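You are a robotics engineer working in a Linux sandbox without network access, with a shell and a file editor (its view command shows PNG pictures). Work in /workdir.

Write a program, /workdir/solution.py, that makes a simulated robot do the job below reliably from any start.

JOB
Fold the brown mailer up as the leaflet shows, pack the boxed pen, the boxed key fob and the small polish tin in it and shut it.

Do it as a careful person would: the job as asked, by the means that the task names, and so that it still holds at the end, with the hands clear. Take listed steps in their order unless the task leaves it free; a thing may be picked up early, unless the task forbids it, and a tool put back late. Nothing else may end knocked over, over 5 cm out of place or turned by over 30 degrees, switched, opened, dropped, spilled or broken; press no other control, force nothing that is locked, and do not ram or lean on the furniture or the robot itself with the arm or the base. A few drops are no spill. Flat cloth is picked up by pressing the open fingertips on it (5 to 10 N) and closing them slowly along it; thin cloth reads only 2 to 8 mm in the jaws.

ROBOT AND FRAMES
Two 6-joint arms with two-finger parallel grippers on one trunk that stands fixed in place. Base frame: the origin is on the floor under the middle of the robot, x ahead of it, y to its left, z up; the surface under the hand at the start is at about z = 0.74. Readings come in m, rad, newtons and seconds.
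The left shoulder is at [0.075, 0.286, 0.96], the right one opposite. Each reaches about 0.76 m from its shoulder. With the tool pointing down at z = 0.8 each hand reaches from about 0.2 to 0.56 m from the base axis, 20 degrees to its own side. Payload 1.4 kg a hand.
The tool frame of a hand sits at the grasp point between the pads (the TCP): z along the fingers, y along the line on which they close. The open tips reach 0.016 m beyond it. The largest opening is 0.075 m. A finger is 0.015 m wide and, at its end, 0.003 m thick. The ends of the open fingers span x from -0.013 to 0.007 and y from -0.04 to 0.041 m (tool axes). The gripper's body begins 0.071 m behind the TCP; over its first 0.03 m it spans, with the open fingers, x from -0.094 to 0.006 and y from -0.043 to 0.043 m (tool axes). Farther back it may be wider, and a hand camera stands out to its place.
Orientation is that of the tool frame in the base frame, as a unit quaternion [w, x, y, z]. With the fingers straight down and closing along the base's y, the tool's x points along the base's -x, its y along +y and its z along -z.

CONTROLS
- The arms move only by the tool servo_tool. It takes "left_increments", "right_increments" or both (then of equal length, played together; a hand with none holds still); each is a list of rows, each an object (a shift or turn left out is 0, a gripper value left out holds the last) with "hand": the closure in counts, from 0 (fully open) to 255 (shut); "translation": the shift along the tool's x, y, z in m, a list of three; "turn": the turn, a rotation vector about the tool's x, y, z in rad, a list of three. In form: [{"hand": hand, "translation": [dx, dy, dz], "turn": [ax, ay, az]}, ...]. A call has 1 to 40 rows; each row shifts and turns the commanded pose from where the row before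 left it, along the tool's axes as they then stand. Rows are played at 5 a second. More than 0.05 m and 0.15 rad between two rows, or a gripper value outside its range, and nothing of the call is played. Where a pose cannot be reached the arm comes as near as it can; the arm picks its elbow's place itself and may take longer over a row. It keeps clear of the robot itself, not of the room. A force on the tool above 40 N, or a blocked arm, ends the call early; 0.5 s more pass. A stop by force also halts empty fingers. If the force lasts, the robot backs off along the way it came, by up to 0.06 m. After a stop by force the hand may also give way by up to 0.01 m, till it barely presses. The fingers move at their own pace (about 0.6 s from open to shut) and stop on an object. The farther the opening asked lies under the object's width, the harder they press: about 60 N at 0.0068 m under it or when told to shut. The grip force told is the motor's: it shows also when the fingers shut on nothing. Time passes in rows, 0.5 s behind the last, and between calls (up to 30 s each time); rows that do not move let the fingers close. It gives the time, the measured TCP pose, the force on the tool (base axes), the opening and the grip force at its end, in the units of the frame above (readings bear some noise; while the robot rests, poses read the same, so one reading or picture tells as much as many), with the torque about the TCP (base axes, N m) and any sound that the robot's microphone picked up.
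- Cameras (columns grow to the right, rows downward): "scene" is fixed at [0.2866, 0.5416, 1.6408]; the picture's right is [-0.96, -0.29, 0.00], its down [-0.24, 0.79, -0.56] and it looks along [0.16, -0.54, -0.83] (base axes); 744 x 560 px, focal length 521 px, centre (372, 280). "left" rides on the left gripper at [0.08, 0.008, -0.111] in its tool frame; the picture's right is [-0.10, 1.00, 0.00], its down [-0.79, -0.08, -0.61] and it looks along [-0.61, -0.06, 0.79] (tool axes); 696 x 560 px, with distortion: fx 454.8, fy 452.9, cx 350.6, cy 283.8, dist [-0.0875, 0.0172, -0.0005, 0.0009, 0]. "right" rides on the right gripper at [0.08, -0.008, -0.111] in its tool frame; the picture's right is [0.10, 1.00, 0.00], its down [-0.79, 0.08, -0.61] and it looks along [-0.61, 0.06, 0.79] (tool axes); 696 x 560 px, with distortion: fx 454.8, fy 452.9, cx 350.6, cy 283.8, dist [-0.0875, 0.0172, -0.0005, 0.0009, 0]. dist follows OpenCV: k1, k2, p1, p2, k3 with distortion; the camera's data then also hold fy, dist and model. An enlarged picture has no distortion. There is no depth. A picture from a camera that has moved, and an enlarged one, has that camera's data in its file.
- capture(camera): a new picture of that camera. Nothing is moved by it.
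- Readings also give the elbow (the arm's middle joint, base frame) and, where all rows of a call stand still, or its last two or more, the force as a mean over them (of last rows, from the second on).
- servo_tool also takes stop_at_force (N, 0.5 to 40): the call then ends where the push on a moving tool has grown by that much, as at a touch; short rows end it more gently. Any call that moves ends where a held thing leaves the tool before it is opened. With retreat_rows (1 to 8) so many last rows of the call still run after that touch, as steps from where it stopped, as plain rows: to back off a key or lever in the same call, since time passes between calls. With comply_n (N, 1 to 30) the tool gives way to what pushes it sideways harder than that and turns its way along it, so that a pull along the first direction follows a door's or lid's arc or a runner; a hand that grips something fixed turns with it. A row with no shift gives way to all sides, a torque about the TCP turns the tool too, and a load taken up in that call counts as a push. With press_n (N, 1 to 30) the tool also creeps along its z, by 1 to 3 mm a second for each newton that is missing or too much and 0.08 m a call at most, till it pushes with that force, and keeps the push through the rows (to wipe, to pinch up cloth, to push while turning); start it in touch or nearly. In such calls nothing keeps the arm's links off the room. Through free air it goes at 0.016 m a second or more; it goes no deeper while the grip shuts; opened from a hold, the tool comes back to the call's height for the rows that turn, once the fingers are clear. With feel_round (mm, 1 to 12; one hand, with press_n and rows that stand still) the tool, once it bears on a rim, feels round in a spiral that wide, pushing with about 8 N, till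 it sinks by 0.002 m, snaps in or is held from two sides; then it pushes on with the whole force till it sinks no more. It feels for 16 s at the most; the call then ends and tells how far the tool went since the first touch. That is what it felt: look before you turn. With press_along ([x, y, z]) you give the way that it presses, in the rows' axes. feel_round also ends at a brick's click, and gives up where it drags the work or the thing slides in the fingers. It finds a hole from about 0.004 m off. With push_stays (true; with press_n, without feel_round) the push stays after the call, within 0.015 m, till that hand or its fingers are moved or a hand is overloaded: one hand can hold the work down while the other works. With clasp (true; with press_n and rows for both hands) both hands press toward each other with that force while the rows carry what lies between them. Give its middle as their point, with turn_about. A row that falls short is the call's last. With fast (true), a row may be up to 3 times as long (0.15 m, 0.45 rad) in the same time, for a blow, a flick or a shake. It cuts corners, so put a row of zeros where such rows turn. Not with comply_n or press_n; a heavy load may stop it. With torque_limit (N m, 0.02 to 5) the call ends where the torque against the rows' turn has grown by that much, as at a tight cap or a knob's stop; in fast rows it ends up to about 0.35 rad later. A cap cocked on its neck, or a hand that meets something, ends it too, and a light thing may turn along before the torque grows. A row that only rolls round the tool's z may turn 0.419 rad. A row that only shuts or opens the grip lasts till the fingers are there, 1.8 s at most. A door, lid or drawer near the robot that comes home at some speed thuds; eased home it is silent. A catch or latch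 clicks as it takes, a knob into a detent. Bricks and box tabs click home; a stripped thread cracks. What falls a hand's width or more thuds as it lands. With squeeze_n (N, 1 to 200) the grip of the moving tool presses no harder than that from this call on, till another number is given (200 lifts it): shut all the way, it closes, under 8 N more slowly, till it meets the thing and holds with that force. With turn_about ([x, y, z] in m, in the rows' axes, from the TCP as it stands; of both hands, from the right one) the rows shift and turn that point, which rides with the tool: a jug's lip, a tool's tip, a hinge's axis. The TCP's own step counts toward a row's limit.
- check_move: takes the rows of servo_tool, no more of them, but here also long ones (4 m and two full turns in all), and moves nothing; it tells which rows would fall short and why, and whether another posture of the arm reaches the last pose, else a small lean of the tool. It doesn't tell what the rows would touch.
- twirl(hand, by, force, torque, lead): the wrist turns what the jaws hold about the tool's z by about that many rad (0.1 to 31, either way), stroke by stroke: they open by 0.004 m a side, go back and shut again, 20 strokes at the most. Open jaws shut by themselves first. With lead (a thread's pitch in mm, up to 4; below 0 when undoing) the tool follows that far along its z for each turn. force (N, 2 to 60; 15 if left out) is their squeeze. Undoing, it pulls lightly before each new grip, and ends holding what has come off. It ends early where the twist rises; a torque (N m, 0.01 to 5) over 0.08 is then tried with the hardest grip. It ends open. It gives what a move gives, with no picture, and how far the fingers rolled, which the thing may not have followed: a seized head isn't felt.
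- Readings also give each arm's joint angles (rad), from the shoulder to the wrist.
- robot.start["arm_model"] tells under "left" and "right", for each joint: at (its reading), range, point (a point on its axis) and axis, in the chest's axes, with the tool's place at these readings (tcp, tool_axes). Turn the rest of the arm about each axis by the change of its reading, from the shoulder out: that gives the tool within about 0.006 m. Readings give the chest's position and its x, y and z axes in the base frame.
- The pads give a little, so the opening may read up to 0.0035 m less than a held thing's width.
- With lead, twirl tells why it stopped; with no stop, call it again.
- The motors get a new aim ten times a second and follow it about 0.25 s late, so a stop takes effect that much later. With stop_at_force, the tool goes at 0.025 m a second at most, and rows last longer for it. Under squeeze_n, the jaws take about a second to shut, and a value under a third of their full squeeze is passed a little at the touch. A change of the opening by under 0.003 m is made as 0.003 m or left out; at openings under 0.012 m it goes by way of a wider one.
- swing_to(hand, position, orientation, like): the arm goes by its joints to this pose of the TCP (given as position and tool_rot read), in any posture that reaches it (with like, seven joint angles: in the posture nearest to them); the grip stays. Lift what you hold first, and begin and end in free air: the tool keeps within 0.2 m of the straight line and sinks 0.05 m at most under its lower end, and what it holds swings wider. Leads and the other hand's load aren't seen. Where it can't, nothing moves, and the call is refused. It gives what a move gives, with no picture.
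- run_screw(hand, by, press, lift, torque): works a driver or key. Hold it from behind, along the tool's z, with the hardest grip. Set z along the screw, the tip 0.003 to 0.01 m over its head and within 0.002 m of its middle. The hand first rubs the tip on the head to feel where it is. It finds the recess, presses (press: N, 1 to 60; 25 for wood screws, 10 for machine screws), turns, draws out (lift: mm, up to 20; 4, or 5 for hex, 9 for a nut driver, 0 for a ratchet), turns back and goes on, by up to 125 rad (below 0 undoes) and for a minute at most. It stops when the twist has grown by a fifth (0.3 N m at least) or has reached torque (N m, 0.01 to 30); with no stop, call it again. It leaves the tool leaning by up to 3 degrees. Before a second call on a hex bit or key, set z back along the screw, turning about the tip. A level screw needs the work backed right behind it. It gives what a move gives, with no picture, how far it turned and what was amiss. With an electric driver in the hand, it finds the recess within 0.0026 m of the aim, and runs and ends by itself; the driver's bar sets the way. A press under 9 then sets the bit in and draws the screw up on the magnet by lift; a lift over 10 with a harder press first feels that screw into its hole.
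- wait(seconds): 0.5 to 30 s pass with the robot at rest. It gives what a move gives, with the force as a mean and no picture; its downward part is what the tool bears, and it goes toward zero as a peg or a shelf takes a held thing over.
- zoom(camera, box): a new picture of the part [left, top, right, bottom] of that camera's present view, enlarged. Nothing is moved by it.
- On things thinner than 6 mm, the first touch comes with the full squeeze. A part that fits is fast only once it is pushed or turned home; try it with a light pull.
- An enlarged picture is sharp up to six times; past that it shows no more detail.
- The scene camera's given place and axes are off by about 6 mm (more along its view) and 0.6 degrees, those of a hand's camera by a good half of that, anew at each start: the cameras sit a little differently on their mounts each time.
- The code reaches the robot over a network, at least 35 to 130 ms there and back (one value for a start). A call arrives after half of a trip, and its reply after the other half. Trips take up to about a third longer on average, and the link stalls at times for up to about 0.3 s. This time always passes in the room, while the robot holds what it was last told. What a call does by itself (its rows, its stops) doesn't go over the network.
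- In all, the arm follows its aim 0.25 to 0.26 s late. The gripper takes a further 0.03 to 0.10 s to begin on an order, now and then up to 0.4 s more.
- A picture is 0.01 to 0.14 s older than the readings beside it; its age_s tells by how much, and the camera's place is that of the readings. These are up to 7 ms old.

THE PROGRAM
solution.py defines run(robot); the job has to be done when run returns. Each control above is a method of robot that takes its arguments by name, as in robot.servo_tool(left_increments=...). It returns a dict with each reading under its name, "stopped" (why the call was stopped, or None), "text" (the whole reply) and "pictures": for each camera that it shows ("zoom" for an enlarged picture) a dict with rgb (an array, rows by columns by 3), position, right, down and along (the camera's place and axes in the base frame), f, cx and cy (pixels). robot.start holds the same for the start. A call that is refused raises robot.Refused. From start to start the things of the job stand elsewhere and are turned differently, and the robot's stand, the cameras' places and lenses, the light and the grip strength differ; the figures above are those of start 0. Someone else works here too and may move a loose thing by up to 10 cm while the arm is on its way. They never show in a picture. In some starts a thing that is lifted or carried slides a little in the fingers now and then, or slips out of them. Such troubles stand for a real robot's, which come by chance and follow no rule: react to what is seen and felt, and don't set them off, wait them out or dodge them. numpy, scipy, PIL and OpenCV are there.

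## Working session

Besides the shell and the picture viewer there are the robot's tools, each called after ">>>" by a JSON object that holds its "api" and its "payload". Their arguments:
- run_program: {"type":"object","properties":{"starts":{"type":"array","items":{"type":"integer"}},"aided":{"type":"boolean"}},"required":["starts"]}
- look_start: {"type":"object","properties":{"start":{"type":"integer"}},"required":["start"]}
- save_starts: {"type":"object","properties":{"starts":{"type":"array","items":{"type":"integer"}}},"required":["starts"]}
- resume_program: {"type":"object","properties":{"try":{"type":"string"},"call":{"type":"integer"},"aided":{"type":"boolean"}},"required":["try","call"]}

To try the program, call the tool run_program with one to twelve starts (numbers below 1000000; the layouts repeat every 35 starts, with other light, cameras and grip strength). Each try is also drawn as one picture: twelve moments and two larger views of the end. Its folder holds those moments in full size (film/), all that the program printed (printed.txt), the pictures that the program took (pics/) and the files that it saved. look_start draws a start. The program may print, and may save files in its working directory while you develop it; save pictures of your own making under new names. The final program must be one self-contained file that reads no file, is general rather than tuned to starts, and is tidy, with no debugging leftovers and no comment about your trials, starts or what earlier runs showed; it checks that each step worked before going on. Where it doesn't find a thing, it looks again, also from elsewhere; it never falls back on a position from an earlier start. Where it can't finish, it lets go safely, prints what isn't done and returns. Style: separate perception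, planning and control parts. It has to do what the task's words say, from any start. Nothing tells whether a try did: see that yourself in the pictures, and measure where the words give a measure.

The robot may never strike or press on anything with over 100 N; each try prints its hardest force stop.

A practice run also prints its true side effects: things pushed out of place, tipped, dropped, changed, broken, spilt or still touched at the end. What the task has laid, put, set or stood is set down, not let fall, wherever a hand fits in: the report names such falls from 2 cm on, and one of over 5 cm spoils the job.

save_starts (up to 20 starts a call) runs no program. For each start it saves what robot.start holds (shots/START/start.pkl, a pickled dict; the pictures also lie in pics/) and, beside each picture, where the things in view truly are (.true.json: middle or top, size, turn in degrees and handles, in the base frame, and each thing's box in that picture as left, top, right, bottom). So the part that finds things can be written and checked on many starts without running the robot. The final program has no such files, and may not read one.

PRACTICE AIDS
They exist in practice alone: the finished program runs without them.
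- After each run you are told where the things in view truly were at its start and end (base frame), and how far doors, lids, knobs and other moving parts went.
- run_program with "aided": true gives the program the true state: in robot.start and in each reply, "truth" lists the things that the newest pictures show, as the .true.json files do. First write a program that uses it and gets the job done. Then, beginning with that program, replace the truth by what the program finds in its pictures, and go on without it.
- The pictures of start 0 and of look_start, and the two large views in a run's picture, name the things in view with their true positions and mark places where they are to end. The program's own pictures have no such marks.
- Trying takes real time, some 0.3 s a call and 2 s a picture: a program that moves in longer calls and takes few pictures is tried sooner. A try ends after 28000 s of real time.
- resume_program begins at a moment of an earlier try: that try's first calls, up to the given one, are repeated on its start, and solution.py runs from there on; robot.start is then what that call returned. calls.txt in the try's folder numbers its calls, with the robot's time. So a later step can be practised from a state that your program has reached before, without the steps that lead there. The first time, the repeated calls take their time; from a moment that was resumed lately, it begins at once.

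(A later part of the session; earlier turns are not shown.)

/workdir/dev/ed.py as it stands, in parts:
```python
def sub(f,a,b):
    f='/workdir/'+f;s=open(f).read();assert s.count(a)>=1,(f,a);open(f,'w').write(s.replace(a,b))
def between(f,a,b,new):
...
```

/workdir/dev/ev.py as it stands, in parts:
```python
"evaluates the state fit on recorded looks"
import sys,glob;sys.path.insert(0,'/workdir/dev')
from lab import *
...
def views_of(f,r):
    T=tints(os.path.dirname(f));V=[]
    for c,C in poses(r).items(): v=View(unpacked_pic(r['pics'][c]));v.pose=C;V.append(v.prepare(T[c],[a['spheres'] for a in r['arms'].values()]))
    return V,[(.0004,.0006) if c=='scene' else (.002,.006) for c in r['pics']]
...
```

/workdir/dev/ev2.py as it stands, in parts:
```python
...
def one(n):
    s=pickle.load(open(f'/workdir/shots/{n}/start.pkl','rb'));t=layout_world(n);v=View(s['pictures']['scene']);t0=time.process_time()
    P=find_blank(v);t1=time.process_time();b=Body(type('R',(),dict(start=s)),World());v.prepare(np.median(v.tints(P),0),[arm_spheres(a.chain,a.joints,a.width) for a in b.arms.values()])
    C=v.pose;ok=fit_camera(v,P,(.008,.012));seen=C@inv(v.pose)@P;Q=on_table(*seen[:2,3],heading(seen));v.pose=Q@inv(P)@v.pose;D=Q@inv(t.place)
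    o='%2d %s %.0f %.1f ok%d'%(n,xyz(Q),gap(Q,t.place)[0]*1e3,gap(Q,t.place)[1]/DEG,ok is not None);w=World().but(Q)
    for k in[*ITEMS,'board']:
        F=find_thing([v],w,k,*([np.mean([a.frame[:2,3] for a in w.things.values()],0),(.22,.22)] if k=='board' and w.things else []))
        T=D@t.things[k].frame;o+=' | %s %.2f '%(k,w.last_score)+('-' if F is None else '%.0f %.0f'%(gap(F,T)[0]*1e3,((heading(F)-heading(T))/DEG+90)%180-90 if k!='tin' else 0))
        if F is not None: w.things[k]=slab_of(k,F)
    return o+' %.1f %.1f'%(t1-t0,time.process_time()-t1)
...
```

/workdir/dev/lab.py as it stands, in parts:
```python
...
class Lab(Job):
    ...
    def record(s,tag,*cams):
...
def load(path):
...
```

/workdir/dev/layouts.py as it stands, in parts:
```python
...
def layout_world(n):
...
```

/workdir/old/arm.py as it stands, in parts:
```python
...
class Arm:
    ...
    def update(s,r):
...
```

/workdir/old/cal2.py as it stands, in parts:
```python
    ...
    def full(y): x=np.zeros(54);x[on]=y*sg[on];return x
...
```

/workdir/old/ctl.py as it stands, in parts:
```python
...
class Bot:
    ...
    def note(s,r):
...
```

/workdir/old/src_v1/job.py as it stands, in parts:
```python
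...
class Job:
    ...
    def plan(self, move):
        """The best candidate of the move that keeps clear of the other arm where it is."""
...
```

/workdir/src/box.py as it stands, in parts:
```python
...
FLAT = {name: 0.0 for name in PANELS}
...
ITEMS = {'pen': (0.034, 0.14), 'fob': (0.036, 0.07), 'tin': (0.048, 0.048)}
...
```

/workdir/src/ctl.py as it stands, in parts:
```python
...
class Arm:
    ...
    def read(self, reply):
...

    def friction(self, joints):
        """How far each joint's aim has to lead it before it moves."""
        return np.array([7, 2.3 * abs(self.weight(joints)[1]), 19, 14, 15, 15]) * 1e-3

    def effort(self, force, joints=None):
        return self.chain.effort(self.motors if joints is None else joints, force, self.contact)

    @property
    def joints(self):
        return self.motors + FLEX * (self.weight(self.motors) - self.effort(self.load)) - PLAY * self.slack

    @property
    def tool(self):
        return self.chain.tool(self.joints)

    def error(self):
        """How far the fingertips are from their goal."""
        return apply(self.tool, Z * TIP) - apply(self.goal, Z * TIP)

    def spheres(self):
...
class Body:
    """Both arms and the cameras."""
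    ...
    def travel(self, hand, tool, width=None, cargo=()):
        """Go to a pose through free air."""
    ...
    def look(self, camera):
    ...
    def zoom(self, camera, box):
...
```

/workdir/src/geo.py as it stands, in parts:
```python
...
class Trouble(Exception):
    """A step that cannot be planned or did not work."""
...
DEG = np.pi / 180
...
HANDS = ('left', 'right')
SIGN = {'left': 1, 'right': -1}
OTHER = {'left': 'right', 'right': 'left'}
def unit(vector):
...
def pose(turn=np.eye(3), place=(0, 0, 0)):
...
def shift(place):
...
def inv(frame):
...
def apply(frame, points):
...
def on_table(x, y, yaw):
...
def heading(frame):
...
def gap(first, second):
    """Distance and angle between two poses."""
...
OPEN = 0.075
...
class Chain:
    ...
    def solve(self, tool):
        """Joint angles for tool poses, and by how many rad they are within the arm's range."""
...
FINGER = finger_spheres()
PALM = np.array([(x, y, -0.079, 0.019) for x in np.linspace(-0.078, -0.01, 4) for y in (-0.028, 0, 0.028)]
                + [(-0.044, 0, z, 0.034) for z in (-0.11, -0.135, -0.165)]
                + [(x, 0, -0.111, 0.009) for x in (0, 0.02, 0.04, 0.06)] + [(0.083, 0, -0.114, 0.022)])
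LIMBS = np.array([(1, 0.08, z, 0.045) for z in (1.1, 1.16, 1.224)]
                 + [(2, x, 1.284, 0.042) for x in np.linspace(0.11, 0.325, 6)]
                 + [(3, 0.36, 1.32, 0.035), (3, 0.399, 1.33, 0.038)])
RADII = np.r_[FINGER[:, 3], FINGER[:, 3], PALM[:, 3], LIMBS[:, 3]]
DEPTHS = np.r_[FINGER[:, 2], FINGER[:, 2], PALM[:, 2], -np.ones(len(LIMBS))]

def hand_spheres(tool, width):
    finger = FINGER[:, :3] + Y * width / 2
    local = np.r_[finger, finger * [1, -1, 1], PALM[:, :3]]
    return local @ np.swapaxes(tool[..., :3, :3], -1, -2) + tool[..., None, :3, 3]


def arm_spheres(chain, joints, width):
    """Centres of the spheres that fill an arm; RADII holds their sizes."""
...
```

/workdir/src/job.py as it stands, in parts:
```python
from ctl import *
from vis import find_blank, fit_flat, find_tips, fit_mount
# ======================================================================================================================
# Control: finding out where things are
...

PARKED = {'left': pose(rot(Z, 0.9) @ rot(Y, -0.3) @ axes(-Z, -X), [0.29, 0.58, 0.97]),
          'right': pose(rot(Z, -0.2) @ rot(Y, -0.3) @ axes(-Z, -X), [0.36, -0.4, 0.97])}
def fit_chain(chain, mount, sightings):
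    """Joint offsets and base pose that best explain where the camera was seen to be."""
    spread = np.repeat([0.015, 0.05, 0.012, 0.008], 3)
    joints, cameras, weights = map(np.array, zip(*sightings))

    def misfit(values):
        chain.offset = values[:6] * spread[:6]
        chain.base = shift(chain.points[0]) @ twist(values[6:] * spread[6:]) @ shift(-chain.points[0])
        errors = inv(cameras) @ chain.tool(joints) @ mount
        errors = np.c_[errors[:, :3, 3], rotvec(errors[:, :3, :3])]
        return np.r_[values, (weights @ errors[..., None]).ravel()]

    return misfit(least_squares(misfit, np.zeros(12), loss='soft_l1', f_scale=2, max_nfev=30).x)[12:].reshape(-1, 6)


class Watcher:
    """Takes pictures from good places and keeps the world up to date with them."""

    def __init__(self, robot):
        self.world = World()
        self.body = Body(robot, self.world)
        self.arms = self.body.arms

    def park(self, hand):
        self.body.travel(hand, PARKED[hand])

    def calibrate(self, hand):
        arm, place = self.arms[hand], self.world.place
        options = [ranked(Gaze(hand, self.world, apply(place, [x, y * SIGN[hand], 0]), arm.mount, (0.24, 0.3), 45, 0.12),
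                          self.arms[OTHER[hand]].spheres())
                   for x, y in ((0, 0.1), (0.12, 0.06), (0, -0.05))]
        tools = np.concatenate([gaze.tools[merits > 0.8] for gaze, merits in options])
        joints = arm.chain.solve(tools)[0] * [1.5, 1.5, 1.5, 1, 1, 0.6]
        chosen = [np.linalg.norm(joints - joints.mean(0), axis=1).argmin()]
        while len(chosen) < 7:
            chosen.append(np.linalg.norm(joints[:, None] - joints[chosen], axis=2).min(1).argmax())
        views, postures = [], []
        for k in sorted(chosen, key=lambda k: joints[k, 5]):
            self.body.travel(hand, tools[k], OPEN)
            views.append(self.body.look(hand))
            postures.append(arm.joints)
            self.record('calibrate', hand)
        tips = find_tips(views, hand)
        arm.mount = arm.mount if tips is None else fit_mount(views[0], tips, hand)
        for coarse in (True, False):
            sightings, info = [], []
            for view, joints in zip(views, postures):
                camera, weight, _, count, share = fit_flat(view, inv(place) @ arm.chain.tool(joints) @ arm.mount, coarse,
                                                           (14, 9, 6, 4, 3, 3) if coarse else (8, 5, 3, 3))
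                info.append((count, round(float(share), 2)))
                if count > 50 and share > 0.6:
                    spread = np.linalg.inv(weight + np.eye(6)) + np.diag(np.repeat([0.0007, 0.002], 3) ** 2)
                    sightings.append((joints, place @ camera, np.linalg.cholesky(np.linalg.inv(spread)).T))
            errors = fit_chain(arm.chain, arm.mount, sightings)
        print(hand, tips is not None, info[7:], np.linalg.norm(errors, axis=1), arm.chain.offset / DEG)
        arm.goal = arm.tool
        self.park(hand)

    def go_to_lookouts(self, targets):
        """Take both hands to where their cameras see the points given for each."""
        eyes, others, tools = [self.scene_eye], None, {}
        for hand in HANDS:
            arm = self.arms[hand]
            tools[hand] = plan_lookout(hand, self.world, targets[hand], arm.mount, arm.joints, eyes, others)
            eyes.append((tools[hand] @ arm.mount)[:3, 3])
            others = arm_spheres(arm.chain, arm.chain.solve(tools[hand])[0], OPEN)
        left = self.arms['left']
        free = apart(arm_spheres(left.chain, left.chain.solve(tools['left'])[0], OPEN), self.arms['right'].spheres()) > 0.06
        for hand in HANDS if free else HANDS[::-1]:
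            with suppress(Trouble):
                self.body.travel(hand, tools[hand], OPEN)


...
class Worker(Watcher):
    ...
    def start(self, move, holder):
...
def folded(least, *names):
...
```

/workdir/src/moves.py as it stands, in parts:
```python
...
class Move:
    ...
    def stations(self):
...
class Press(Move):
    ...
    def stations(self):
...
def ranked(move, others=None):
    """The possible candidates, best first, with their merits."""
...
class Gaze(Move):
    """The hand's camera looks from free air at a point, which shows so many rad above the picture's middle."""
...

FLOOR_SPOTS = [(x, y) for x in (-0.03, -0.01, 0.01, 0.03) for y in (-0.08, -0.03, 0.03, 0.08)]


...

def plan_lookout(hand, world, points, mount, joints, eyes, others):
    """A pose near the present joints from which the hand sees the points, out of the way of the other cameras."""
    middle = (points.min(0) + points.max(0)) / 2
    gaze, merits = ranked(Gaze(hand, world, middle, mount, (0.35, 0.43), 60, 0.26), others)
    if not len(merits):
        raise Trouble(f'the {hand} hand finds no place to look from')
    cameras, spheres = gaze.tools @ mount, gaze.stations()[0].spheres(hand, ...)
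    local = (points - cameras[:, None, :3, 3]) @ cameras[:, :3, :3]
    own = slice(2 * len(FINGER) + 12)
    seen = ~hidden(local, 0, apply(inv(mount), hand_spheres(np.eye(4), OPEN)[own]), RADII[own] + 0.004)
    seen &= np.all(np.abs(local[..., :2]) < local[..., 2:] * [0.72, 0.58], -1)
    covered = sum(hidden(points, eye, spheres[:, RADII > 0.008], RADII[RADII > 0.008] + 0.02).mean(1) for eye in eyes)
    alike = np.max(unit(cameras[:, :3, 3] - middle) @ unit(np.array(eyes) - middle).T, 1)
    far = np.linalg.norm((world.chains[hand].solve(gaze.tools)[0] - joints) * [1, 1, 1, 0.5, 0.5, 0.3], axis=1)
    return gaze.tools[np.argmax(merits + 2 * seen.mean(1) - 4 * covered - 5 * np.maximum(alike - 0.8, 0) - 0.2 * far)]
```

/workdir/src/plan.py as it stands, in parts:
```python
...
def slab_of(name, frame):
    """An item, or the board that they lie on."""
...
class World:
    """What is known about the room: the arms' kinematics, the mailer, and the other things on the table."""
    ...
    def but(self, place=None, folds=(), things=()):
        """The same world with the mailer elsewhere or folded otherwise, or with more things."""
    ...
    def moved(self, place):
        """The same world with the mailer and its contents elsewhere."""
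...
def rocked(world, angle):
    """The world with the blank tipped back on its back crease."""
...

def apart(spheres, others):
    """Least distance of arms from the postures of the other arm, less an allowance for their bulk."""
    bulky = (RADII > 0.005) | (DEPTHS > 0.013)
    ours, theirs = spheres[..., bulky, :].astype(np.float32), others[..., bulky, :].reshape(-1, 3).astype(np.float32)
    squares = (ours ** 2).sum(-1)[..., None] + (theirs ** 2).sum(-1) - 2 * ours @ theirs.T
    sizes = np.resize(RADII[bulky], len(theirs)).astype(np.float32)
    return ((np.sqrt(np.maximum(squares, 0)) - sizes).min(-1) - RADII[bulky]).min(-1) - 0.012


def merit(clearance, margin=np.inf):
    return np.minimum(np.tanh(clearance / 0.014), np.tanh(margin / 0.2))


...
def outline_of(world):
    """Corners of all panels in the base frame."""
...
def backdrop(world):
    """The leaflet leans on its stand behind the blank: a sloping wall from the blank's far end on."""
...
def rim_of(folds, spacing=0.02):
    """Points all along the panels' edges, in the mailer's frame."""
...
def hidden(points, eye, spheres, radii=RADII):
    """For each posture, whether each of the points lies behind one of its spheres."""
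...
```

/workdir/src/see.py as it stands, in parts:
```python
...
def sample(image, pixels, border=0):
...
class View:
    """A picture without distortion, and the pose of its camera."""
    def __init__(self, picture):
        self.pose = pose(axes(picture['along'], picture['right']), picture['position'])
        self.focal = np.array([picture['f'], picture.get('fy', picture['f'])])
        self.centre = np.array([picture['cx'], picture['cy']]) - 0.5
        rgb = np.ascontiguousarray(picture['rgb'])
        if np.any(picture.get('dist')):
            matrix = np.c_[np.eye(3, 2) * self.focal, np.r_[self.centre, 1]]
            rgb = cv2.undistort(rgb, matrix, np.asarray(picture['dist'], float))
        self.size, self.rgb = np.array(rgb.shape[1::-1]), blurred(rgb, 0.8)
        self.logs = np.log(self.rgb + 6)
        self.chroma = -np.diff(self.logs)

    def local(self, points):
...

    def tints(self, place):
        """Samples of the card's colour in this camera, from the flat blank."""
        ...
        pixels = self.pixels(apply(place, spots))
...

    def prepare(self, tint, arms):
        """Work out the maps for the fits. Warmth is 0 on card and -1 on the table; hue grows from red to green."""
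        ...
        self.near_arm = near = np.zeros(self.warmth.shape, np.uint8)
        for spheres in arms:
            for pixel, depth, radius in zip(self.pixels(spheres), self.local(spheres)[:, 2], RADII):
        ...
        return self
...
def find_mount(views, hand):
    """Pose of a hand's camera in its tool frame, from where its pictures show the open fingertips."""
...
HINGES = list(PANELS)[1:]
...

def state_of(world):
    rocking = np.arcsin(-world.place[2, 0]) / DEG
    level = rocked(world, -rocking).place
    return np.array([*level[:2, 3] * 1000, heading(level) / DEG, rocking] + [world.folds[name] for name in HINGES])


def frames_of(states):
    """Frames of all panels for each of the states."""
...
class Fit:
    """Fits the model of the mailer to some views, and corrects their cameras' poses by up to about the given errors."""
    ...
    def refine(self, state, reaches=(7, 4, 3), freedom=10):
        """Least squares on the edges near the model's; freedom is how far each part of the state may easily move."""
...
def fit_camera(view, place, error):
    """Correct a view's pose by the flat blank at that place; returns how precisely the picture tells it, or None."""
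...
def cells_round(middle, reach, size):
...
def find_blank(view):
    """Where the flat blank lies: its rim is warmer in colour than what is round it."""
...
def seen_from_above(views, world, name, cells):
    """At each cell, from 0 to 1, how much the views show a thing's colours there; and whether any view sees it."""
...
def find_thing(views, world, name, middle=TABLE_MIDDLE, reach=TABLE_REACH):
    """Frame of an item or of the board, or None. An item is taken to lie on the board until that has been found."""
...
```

```bash
cd /workdir; python3 - <<'E'
import sys;sys.path.insert(0,'/workdir/dev')
from ed import *
J='src/job.py';M='src/moves.py';P='src/plan.py';S='src/see.py';C='src/ctl.py'
sub(J,'from vis import find_blank, fit_flat, find_tips, fit_mount\n','')
between(J,'class Watcher:','# =====','''class Watcher:
    """Takes pictures from good places and keeps the world up to date with them."""
    errors = {'scene': (0.0004, 0.0006), 'left': (0.002, 0.006), 'right': (0.002, 0.006)}

    def __init__(self, robot):
        self.world = World()
        self.body = Body(robot, self.world)
        self.arms, self.scene = self.body.arms, View(robot.start['pictures']['scene'])
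        self.tints, self.scene_fix, self.seen = {}, np.eye(4), dict(FLAT)

    def park(self, hand):
        self.body.travel(hand, PARKED[hand])

    def picture(self, camera, points=None):
        """A view with the best known pose of its camera; the scene's is enlarged to show the points."""
        if camera == 'scene' and points is not None:
            view = self.body.zoom(camera, self.scene.box_round(apply(inv(self.scene_fix), points)))
        else:
            view = self.body.look(camera)
        view.pose = self.scene_fix @ view.pose if camera == 'scene' else self.arms[camera].camera
        view.arms = [arm_spheres(arm.chain, arm.joints, arm.width) for arm in self.arms.values()]
        return view.prepare(self.tints[camera]) if camera in self.tints else view

    def go_to_lookouts(self, targets, elsewhere=False):
        """Take both hands to where their cameras see the points given for each."""
        eyes, others, tools = [self.scene.pose[:3, 3]], None, {}
        for hand in HANDS:
            arm = self.arms[hand]
            shunned = [arm.camera[:3, 3]] * elsewhere
            tools[hand] = plan_lookout(hand, self.world, targets[hand], arm.mount, arm.joints, eyes, shunned, others)
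            eyes.append((tools[hand] @ arm.mount)[:3, 3])
            others = arm_spheres(arm.chain, arm.chain.solve(tools[hand])[0], OPEN)
        left = self.arms['left']
        free = apart(arm_spheres(left.chain, left.chain.solve(tools['left'])[0], OPEN), self.arms['right'].spheres()) > 0.04
        for hand in HANDS if free else HANDS[::-1]:
            with suppress(Trouble):
                self.body.travel(hand, tools[hand], OPEN)

    def rim(self):
        return apply(self.world.place, rim_of(self.world.folds, 0.07))

    def locate_blank(self):
        """Find the flat blank, and with it the scene camera's true pose over the table."""
        world, view = self.world, self.scene
        for attempt in range(4):
            world.place = find_blank(view)
            world.things['leaflet'] = backdrop(world)
            self.go_to_lookouts(dict.fromkeys(HANDS, self.rim()), attempt > 0)
            if attempt % 2:
                for hand in HANDS:
                    self.park(hand)
            view = self.picture('scene')
            place = find_blank(view)
            self.tints['scene'] = np.median(view.tints(place), 0)
            near = self.picture('scene', outline_of(world.but(place)))
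            told = near.pose
            if fit_camera(near, place, (0.008, 0.012)) is not None:
                world.place = told @ inv(near.pose) @ place
                world.place = on_table(*world.place[:2, 3], heading(world.place))
                self.scene_fix = world.place @ inv(place) @ near.pose @ inv(told)
                world.things['leaflet'], world.table_edge = backdrop(world), outline_of(world)[:, 0].min()
                return
        raise Trouble('could not find the flat mailer')

    def calibrate(self, hand):
        """Find out how the arm differs from its model by looking at the flat blank from several postures."""
        arm, place, views, postures, sightings = self.arms[hand], self.world.place, [], [], []
        if hand == HANDS[0]:
            self.park(OTHER[hand])
        for tool in plan_sightings(hand, self.world, arm.mount, self.arms[OTHER[hand]].spheres()):
            with suppress(Trouble):
                self.body.travel(hand, tool, OPEN)
                views.append(self.picture(hand))
                postures.append(arm.joints)
                self.record('calibrate', hand)
        if len(views) > 3:
            arm.mount = find_mount(views, hand)
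            self.tints[hand] = np.median(np.concatenate([view.tints(place) for view in views]), 0)
            for view, joints in zip(views, postures):
                view.pose = arm.chain.tool(joints) @ arm.mount
                information = fit_camera(view.prepare(self.tints[hand]), place, (0.012, 0.08))
                if information is not None:
                    spread = np.linalg.inv(information + np.eye(6)) + np.diag(np.repeat([0.0007, 0.002], 3) ** 2)
                    sightings.append((joints, view.pose, np.linalg.cholesky(np.linalg.inv(spread)).T))
        fitted = len(sightings) > 3 and np.median(errors := fit_chain(arm.chain, arm.mount, sightings)) < 6
        self.note('CAL %s %s %s %s' % (hand, len(sightings), fitted and errors, arm.chain.offset / DEG))
        arm.goal = arm.tool
        self.park(hand)
        return fitted

    def begin(self):
        """Find everything and calibrate the arms; again if the blank was moved meanwhile."""
        self.locate_blank()
        for _ in range(3):
            before = self.world.place
            fitted = all([self.calibrate(hand) for hand in HANDS])
            self.observe(['scene'])
            if fitted and displacement(before, self.world.place) < 0.004:
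                self.world.folds = dict(FLAT)
                return self.find_items()
        raise Trouble('could not calibrate the arms')

    def observe(self, cameras=('scene',) + HANDS):
        """Measure where the mailer is and how far each crease is folded."""
        world = self.world
        guesses = [state_of(world)] + [state_of(world.but(folds=self.seen))] * (world.folds != self.seen)
        for attempt in range(3):
            self.go_to_lookouts(dict.fromkeys(HANDS, self.rim()), attempt > 0)
            views = [self.picture(camera, None if attempt else self.rim()) for camera in cameras]
            fit = Fit(views, [self.errors[camera] for camera in cameras], guesses)
            state = fit.solve()
            self.record('look', *cameras, fit=fit, state=state)
            if fit.share > 0.78 - 0.08 * attempt and fit.found > 50 * len(views):
                world.things, world.place = world.moved(frames_of(state)[0]).things, frames_of(state)[0]
                world.folds.update(zip(HINGES, state[4:]))
                self.seen = dict(world.folds)
                return views
        raise Trouble('could not make out the mailer in the pictures')

    def find_items(self):
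        """Find the items, wherever they lie, and their board."""
        world, missing = self.world, list(ITEMS)
        for attempt, spot in enumerate([None, (0.4, -0.1), world.place[:2, 3], (0.45, 0.4), (0.55, -0.1)]):
            if attempt:
                around = cells_round(spot, (0.11, 0.11), 0.05).reshape(-1, 3)
                self.go_to_lookouts({'left': self.rim() if spot[1] < 0 else around, 'right': self.rim() if spot[1] > 0 else around},
                                    attempt > 1)
            views = [self.picture(camera) for camera in ('scene',) + HANDS]
            self.record('items', 'scene', *HANDS)
            for name in missing[:]:
                if (frame := find_thing(views, world, name)) is not None:
                    world.things[name] = slab_of(name, frame)
                    missing.remove(name)
                self.note('FOUND %s %.2f' % (name, world.last_score))
            if not missing and 'board' not in world.things:
                middle = np.mean([world.things[name].frame[:2, 3] for name in ITEMS], 0)
                if (frame := find_thing(views, world, 'board', middle, (0.2, 0.2))) is not None:
                    world.things['board'] = slab_of('board', frame)
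            if not missing and 'board' in world.things:
                return
        raise Trouble(f'could not find the {" and the ".join(missing or ["board"])}')

    def confirm(self, hand):
        """Make sure that the mailer was not moved while the arm was on its way."""
        state, cameras = state_of(self.world), ('scene', hand)
        fit = Fit([self.picture(camera, self.rim()) for camera in cameras], [self.errors[camera] for camera in cameras], [state])
        found = fit.refine(state, (12, 7, 4, 3), np.r_[5, 5, 2, 2, np.full(len(HINGES), 3)])
        self.record('confirm', *cameras, fit=fit, state=found)
        if fit.share < 0.6 or displacement(self.world.place, frames_of(found)[0]) > 0.007:
            raise Trouble('the mailer is not where it was')

    def spot_item(self, hand, name):
        """Look at an item from close by; returns how far it is from where it was."""
        before = self.world.things[name].frame
        views = [self.picture(camera, cells_round(before[:2, 3], (0.16, 0.16), 0.15).reshape(-1, 3)) for camera in ('scene', hand)]
        frame = find_thing(views, self.world, name, before[:2, 3], (0.2, 0.2))
        self.record('item', 'scene', hand)
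        if frame is None:
            raise Trouble(f'the {name} is not where it was')
        self.world.things[name] = slab_of(name, frame)
        return np.linalg.norm(frame[:3, 3] - before[:3, 3])


''')
sub(J,'''    return misfit(least_squares(misfit, np.zeros(12), loss='soft_l1', f_scale=2, max_nfev=30).x)[12:].reshape(-1, 6)''',
'''    values = least_squares(misfit, np.zeros(12), loss='soft_l1', f_scale=2, max_nfev=30).x
    return np.linalg.norm(misfit(values)[12:].reshape(-1, 6), axis=1)''')
sub(J,'"""Joint offsets and base pose that best explain where the camera was seen to be."""','"""Set the joint offsets and base pose that best explain where the camera was; returns each sighting\'s misfit."""')
sub(S,'    def prepare(self, tint, arms):','    def prepare(self, tint):')
sub(S,'        for spheres in arms:','        for spheres in self.arms:')
sub(S,'''        self.chroma = -np.diff(self.logs)
''','''        self.chroma, self.arms = -np.diff(self.logs), []
''')
sub(S,'''    def tints(self, place):''','''    def box_round(self, points):
        pixels = self.pixels(points)
        half = (np.ptp(pixels, axis=0) / self.size).max() * self.size / 2 + 0.08 * self.size
        middle = np.clip((pixels.min(0) + pixels.max(0)) / 2, half, self.size - half)
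        return np.clip(np.r_[middle - half, middle + half], 0, np.tile(self.size, 2))

    def tints(self, place):''')
between(S,'def state_of(world):','def frames_of','''def state_of(world):
    level = levelled(world).place
    return np.array([*level[:2, 3] * 1000, heading(level) / DEG, rocking_of(world)] + [world.folds[name] for name in HINGES])


''')
sub(P,'''def apart(spheres, others):''','''def rocking_of(world):
    return np.arcsin(-world.place[2, 0]) / DEG


def levelled(world):
    return rocked(world, -rocking_of(world))


def displacement(first, second):
    """How far the side walls' ends move between two places of the mailer."""
    return max(gap(first @ shift(Y * y), second @ shift(Y * y))[0] for y in (-0.15, 0.15))


def apart(spheres, others):''')
between(P,'    bulky = (RADII','def merit','''    bulky = (RADII > 0.005) | (DEPTHS > 0.013)
    ours, theirs = spheres[..., bulky, :].astype(np.float32), others[..., bulky, :].reshape(-1, 3).astype(np.float32)
    squares = (ours ** 2).sum(-1)[..., None] + (theirs ** 2).sum(-1) - 2 * ours @ theirs.T
    sizes = (RADII + BULK)[bulky].astype(np.float32)
    return ((np.sqrt(np.maximum(squares, 0)) - np.resize(sizes, len(theirs))).min(-1) - sizes).min(-1)


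''')
sub('src/geo.py','''

def hand_spheres''','''BULK = 0.006 + np.r_[np.zeros(2 * len(FINGER) + len(PALM) - 1), 0.03, np.full(len(LIMBS), 0.016)]


def hand_spheres''')
sub(C,'''    def error(self):''','''    @property
    def camera(self):
        return self.tool @ self.mount

    def error(self):''')
between(M,'def plan_lookout',None,'''def plan_lookout(hand, world, points, mount, joints, eyes, shunned, others):
    """A pose near the present joints from which the hand sees the points, out of the way of the other cameras."""
    middle = (points.min(0) + points.max(0)) / 2
    gaze, merits = ranked(Gaze(hand, world, middle, mount, (0.35, 0.43), 60, 0.26), others)
    if not len(merits):
        return PARKED[hand]
    cameras, spheres = gaze.tools @ mount, gaze.stations()[0].spheres(hand, ...)
    local = (points - cameras[:, None, :3, 3]) @ cameras[:, :3, :3]
    own = slice(2 * len(FINGER) + 12)
    seen = ~hidden(local, 0, apply(inv(mount), hand_spheres(np.eye(4), OPEN)[own]), RADII[own] + 0.004)
    seen &= np.all(np.abs(local[..., :2]) < local[..., 2:] * [0.72, 0.58], -1)
    covered = sum(hidden(points, eye, spheres[:, RADII > 0.008], RADII[RADII > 0.008] + 0.02).mean(1) for eye in eyes)
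    alike = np.max(unit(cameras[:, :3, 3] - middle) @ unit(np.array(eyes + shunned) - middle).T, 1)
    far = np.linalg.norm((world.chains[hand].solve(gaze.tools)[0] - joints) * [1, 1, 1, 0.5, 0.5, 0.3], axis=1)
    return gaze.tools[np.argmax(merits + 2 * seen.mean(1) - 4 * covered - 5 * np.maximum(alike - 0.8, 0) - 0.2 * far)]


def plan_sightings(hand, world, mount, others, count=7):
    """Poses, with postures as unlike as may be, from which the hand sees the flat blank from close by."""
    gazes = [ranked(Gaze(hand, world, apply(world.place, [x, y * SIGN[hand], 0]), mount, (0.24, 0.3), 45, 0.12), others)
             for x, y in ((0, 0.1), (0.12, 0.06), (0, -0.05))]
    tools = np.concatenate([gaze.tools[merits > 0.7] for gaze, merits in gazes])
    if len(tools) < count:
        raise Trouble(f'the {hand} hand cannot get over the mailer')
    joints = world.chains[hand].solve(tools)[0] * [1.5, 1.5, 1.5, 1, 1, 0.6]
    chosen = [np.linalg.norm(joints - joints.mean(0), axis=1).argmin()]
    while len(chosen) < count:
        chosen.append(np.linalg.norm(joints[:, None] - joints[chosen], axis=2).min(1).argmax())
    return tools[sorted(chosen, key=lambda k: joints[k, 5])]
''')
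s=open('/workdir/'+J).read();i=s.index("PARKED = {");k=s.index('\n\n',i);parked=s[i:k];open('/workdir/'+J,'w').write(s[:i].rstrip('\n')+'\n'+s[k+1:])
sub(M,"FLOOR_SPOTS = [",parked+"\nFLOOR_SPOTS = [")
sub('dev/ev.py',"V.append(v.prepare(T[c],[a['spheres'] for a in r['arms'].values()]))","v.arms=[a['spheres'] for a in r['arms'].values()];V.append(v.prepare(T[c]))")
sub('dev/ev2.py',"v.prepare(np.median(v.tints(P),0),[arm_spheres(a.chain,a.joints,a.width) for a in b.arms.values()])","v.arms=[arm_spheres(a.chain,a.joints,a.width) for a in b.arms.values()];v.prepare(np.median(v.tints(P),0))")
E
python3 dev/ev2.py
```

```text
 0 (0.336 0.153 -16.9) 1 0.1 ok1 | pen 0.19 - | fob 0.62 7 5 | tin 0.88 3 0 | board 0.53 31 -15 0.4 0.8
 1 (0.480 0.285 3.5) 6 0.5 ok1 | pen 0.42 2 -1 | fob 0.88 5 -1 | tin 0.09 - | board 0.48 29 -3 0.4 0.7
 2 (0.319 0.164 18.6) 12 0.4 ok1 | pen 0.36 377 73 | fob 0.64 17 -4 | tin 0.08 - | board 0.46 304 23 0.4 0.7
 3 (0.402 0.216 30.6) 18 0.4 ok1 | pen 0.78 4 -0 | fob 0.81 3 1 | tin 0.93 4 0 | board 0.79 1 1 0.4 0.6
 4 (0.355 0.271 12.9) 9 0.9 ok1 | pen 0.63 3 0 | fob 0.70 15 2 | tin 0.76 3 0 | board 0.56 21 -1 0.4 0.8
 5 (0.374 0.096 12.5) 3 0.5 ok1 | pen 0.70 3 -1 | fob 0.62 9 2 | tin 0.81 3 0 | board 0.50 28 -1 0.4 0.7
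 6 (0.368 0.275 -33.3) 13 0.3 ok1 | pen 0.37 4 -1 | fob 0.69 3 2 | tin 0.93 5 0 | board 0.57 13 2 0.4 0.7
 7 (0.434 0.235 -24.1) 8 0.1 ok1 | pen 0.73 2 0 | fob 0.28 - | tin 0.47 12 0 | board 0.51 267 -3 0.4 0.7
 8 (0.427 0.235 -19.7) 13 0.3 ok1 | pen 0.60 3 0 | fob 0.78 2 2 | tin 0.82 1 0 | board 0.71 10 -1 0.4 0.8
 9 (0.385 0.118 27.1) 8 0.1 ok1 | pen 0.42 3 -3 | fob 0.81 3 0 | tin 0.91 3 0 | board 0.71 2 -1 0.4 0.9
10 (0.476 0.270 -14.6) 7 0.6 ok1 | pen 0.57 2 0 | fob 0.66 11 0 | tin 0.89 2 0 | board 0.53 12 0 0.4 0.6
11 (0.377 0.245 -8.3) 12 0.3 ok1 | pen 0.41 363 -64 | fob 0.64 11 -13 | tin 0.82 7 0 | board 0.40 14 -5 0.5 0.7
12 (0.377 0.255 -31.8) 5 0.8 ok1 | pen 0.32 388 44 | fob 0.51 20 -58 | tin 0.93 5 0 | board 0.46 64 -48 0.4 0.8
13 (0.398 0.257 9.3) 11 0.7 ok1 | pen 0.32 574 -69 | fob 0.34 28 -70 | tin 0.01 - | board 0.51 487 23 0.5 0.7
14 (0.377 0.240 15.9) 8 0.1 ok1 | pen 0.65 4 -0 | fob 0.83 6 -0 | tin 0.14 - | board 0.60 10 -0 0.4 0.7
15 (0.403 0.151 -19.0) 22 1.0 ok1 | pen 0.36 426 55 | fob 0.00 - | tin 0.00 - | board 0.16 - 0.5 0.7
16 (0.389 0.250 23.6) 10 0.6 ok1 | pen 0.40 3 1 | fob 0.67 13 1 | tin 0.84 3 0 | board 0.60 28 -0 0.4 0.7
17 (0.331 0.100 20.9) 14 0.1 ok1 | pen 0.23 - | fob 0.01 - | tin 0.04 - | board 0.50 427 -47 0.5 0.8
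18 (0.431 0.187 -20.6) 11 0.4 ok1 | pen 0.27 - | fob 0.51 15 -1 | tin 0.90 1 0 | board 0.56 298 -8 0.4 0.6
19 (0.420 0.195 -24.9) 2 0.1 ok1 | pen 0.60 3 1 | fob 0.85 4 1 | tin 0.94 4 0 | board 0.77 3 1 0.5 0.6
20 (0.340 0.155 -34.6) 19 0.4 ok1 | pen 0.57 5 -0 | fob 0.60 9 -5 | tin 0.78 5 0 | board 0.57 9 -0 0.4 0.7
21 (0.435 0.254 -1.0) 15 1.0 ok1 | pen 0.37 631 -38 | fob 0.69 13 6 | tin 0.85 3 0 | board 0.51 461 63 0.4 0.7
22 (0.358 0.384 -18.8) 4 0.2 ok1 | pen 0.65 3 -1 | fob 0.88 3 -1 | tin 0.93 3 0 | board 0.77 3 -1 0.4 0.6
```

```bash
cd /workdir; cat > /tmp/e.py <<'E'
import sys,glob;sys.path.insert(0,'/workdir/dev')
from ev import *
from layouts import *
rows=[]
for n in(5,16,4,21,11):
    s=pickle.load(open(f'/workdir/shots/{n}/start.pkl','rb'));t=layout_world(n);v=View(s['pictures']['scene'])
    b=Body(type('R',(),dict(start=s)),World());v.arms=[arm_spheres(a.chain,a.joints,a.width) for a in b.arms.values()];P=find_blank(v);v.prepare(np.median(v.tints(P),0))
    cells=cells_round(TABLE_MIDDLE,TABLE_REACH,.003)+Z*.02;w=World().but(P)
    rows.append(np.hstack([sample(v.rgb,v.pixels(cells)).astype(np.uint8)[...,::-1]]+[cv2.cvtColor(np.uint8(np.where(k,e*255,90)),cv2.COLOR_GRAY2BGR) for e,k in(seen_from_above([v],w,m,cells) for m in('board','pen','fob'))]))
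cv2.imwrite('/tmp/m.png',np.vstack(rows))
E
python3 /tmp/e.py
```

```text
(no output)
```

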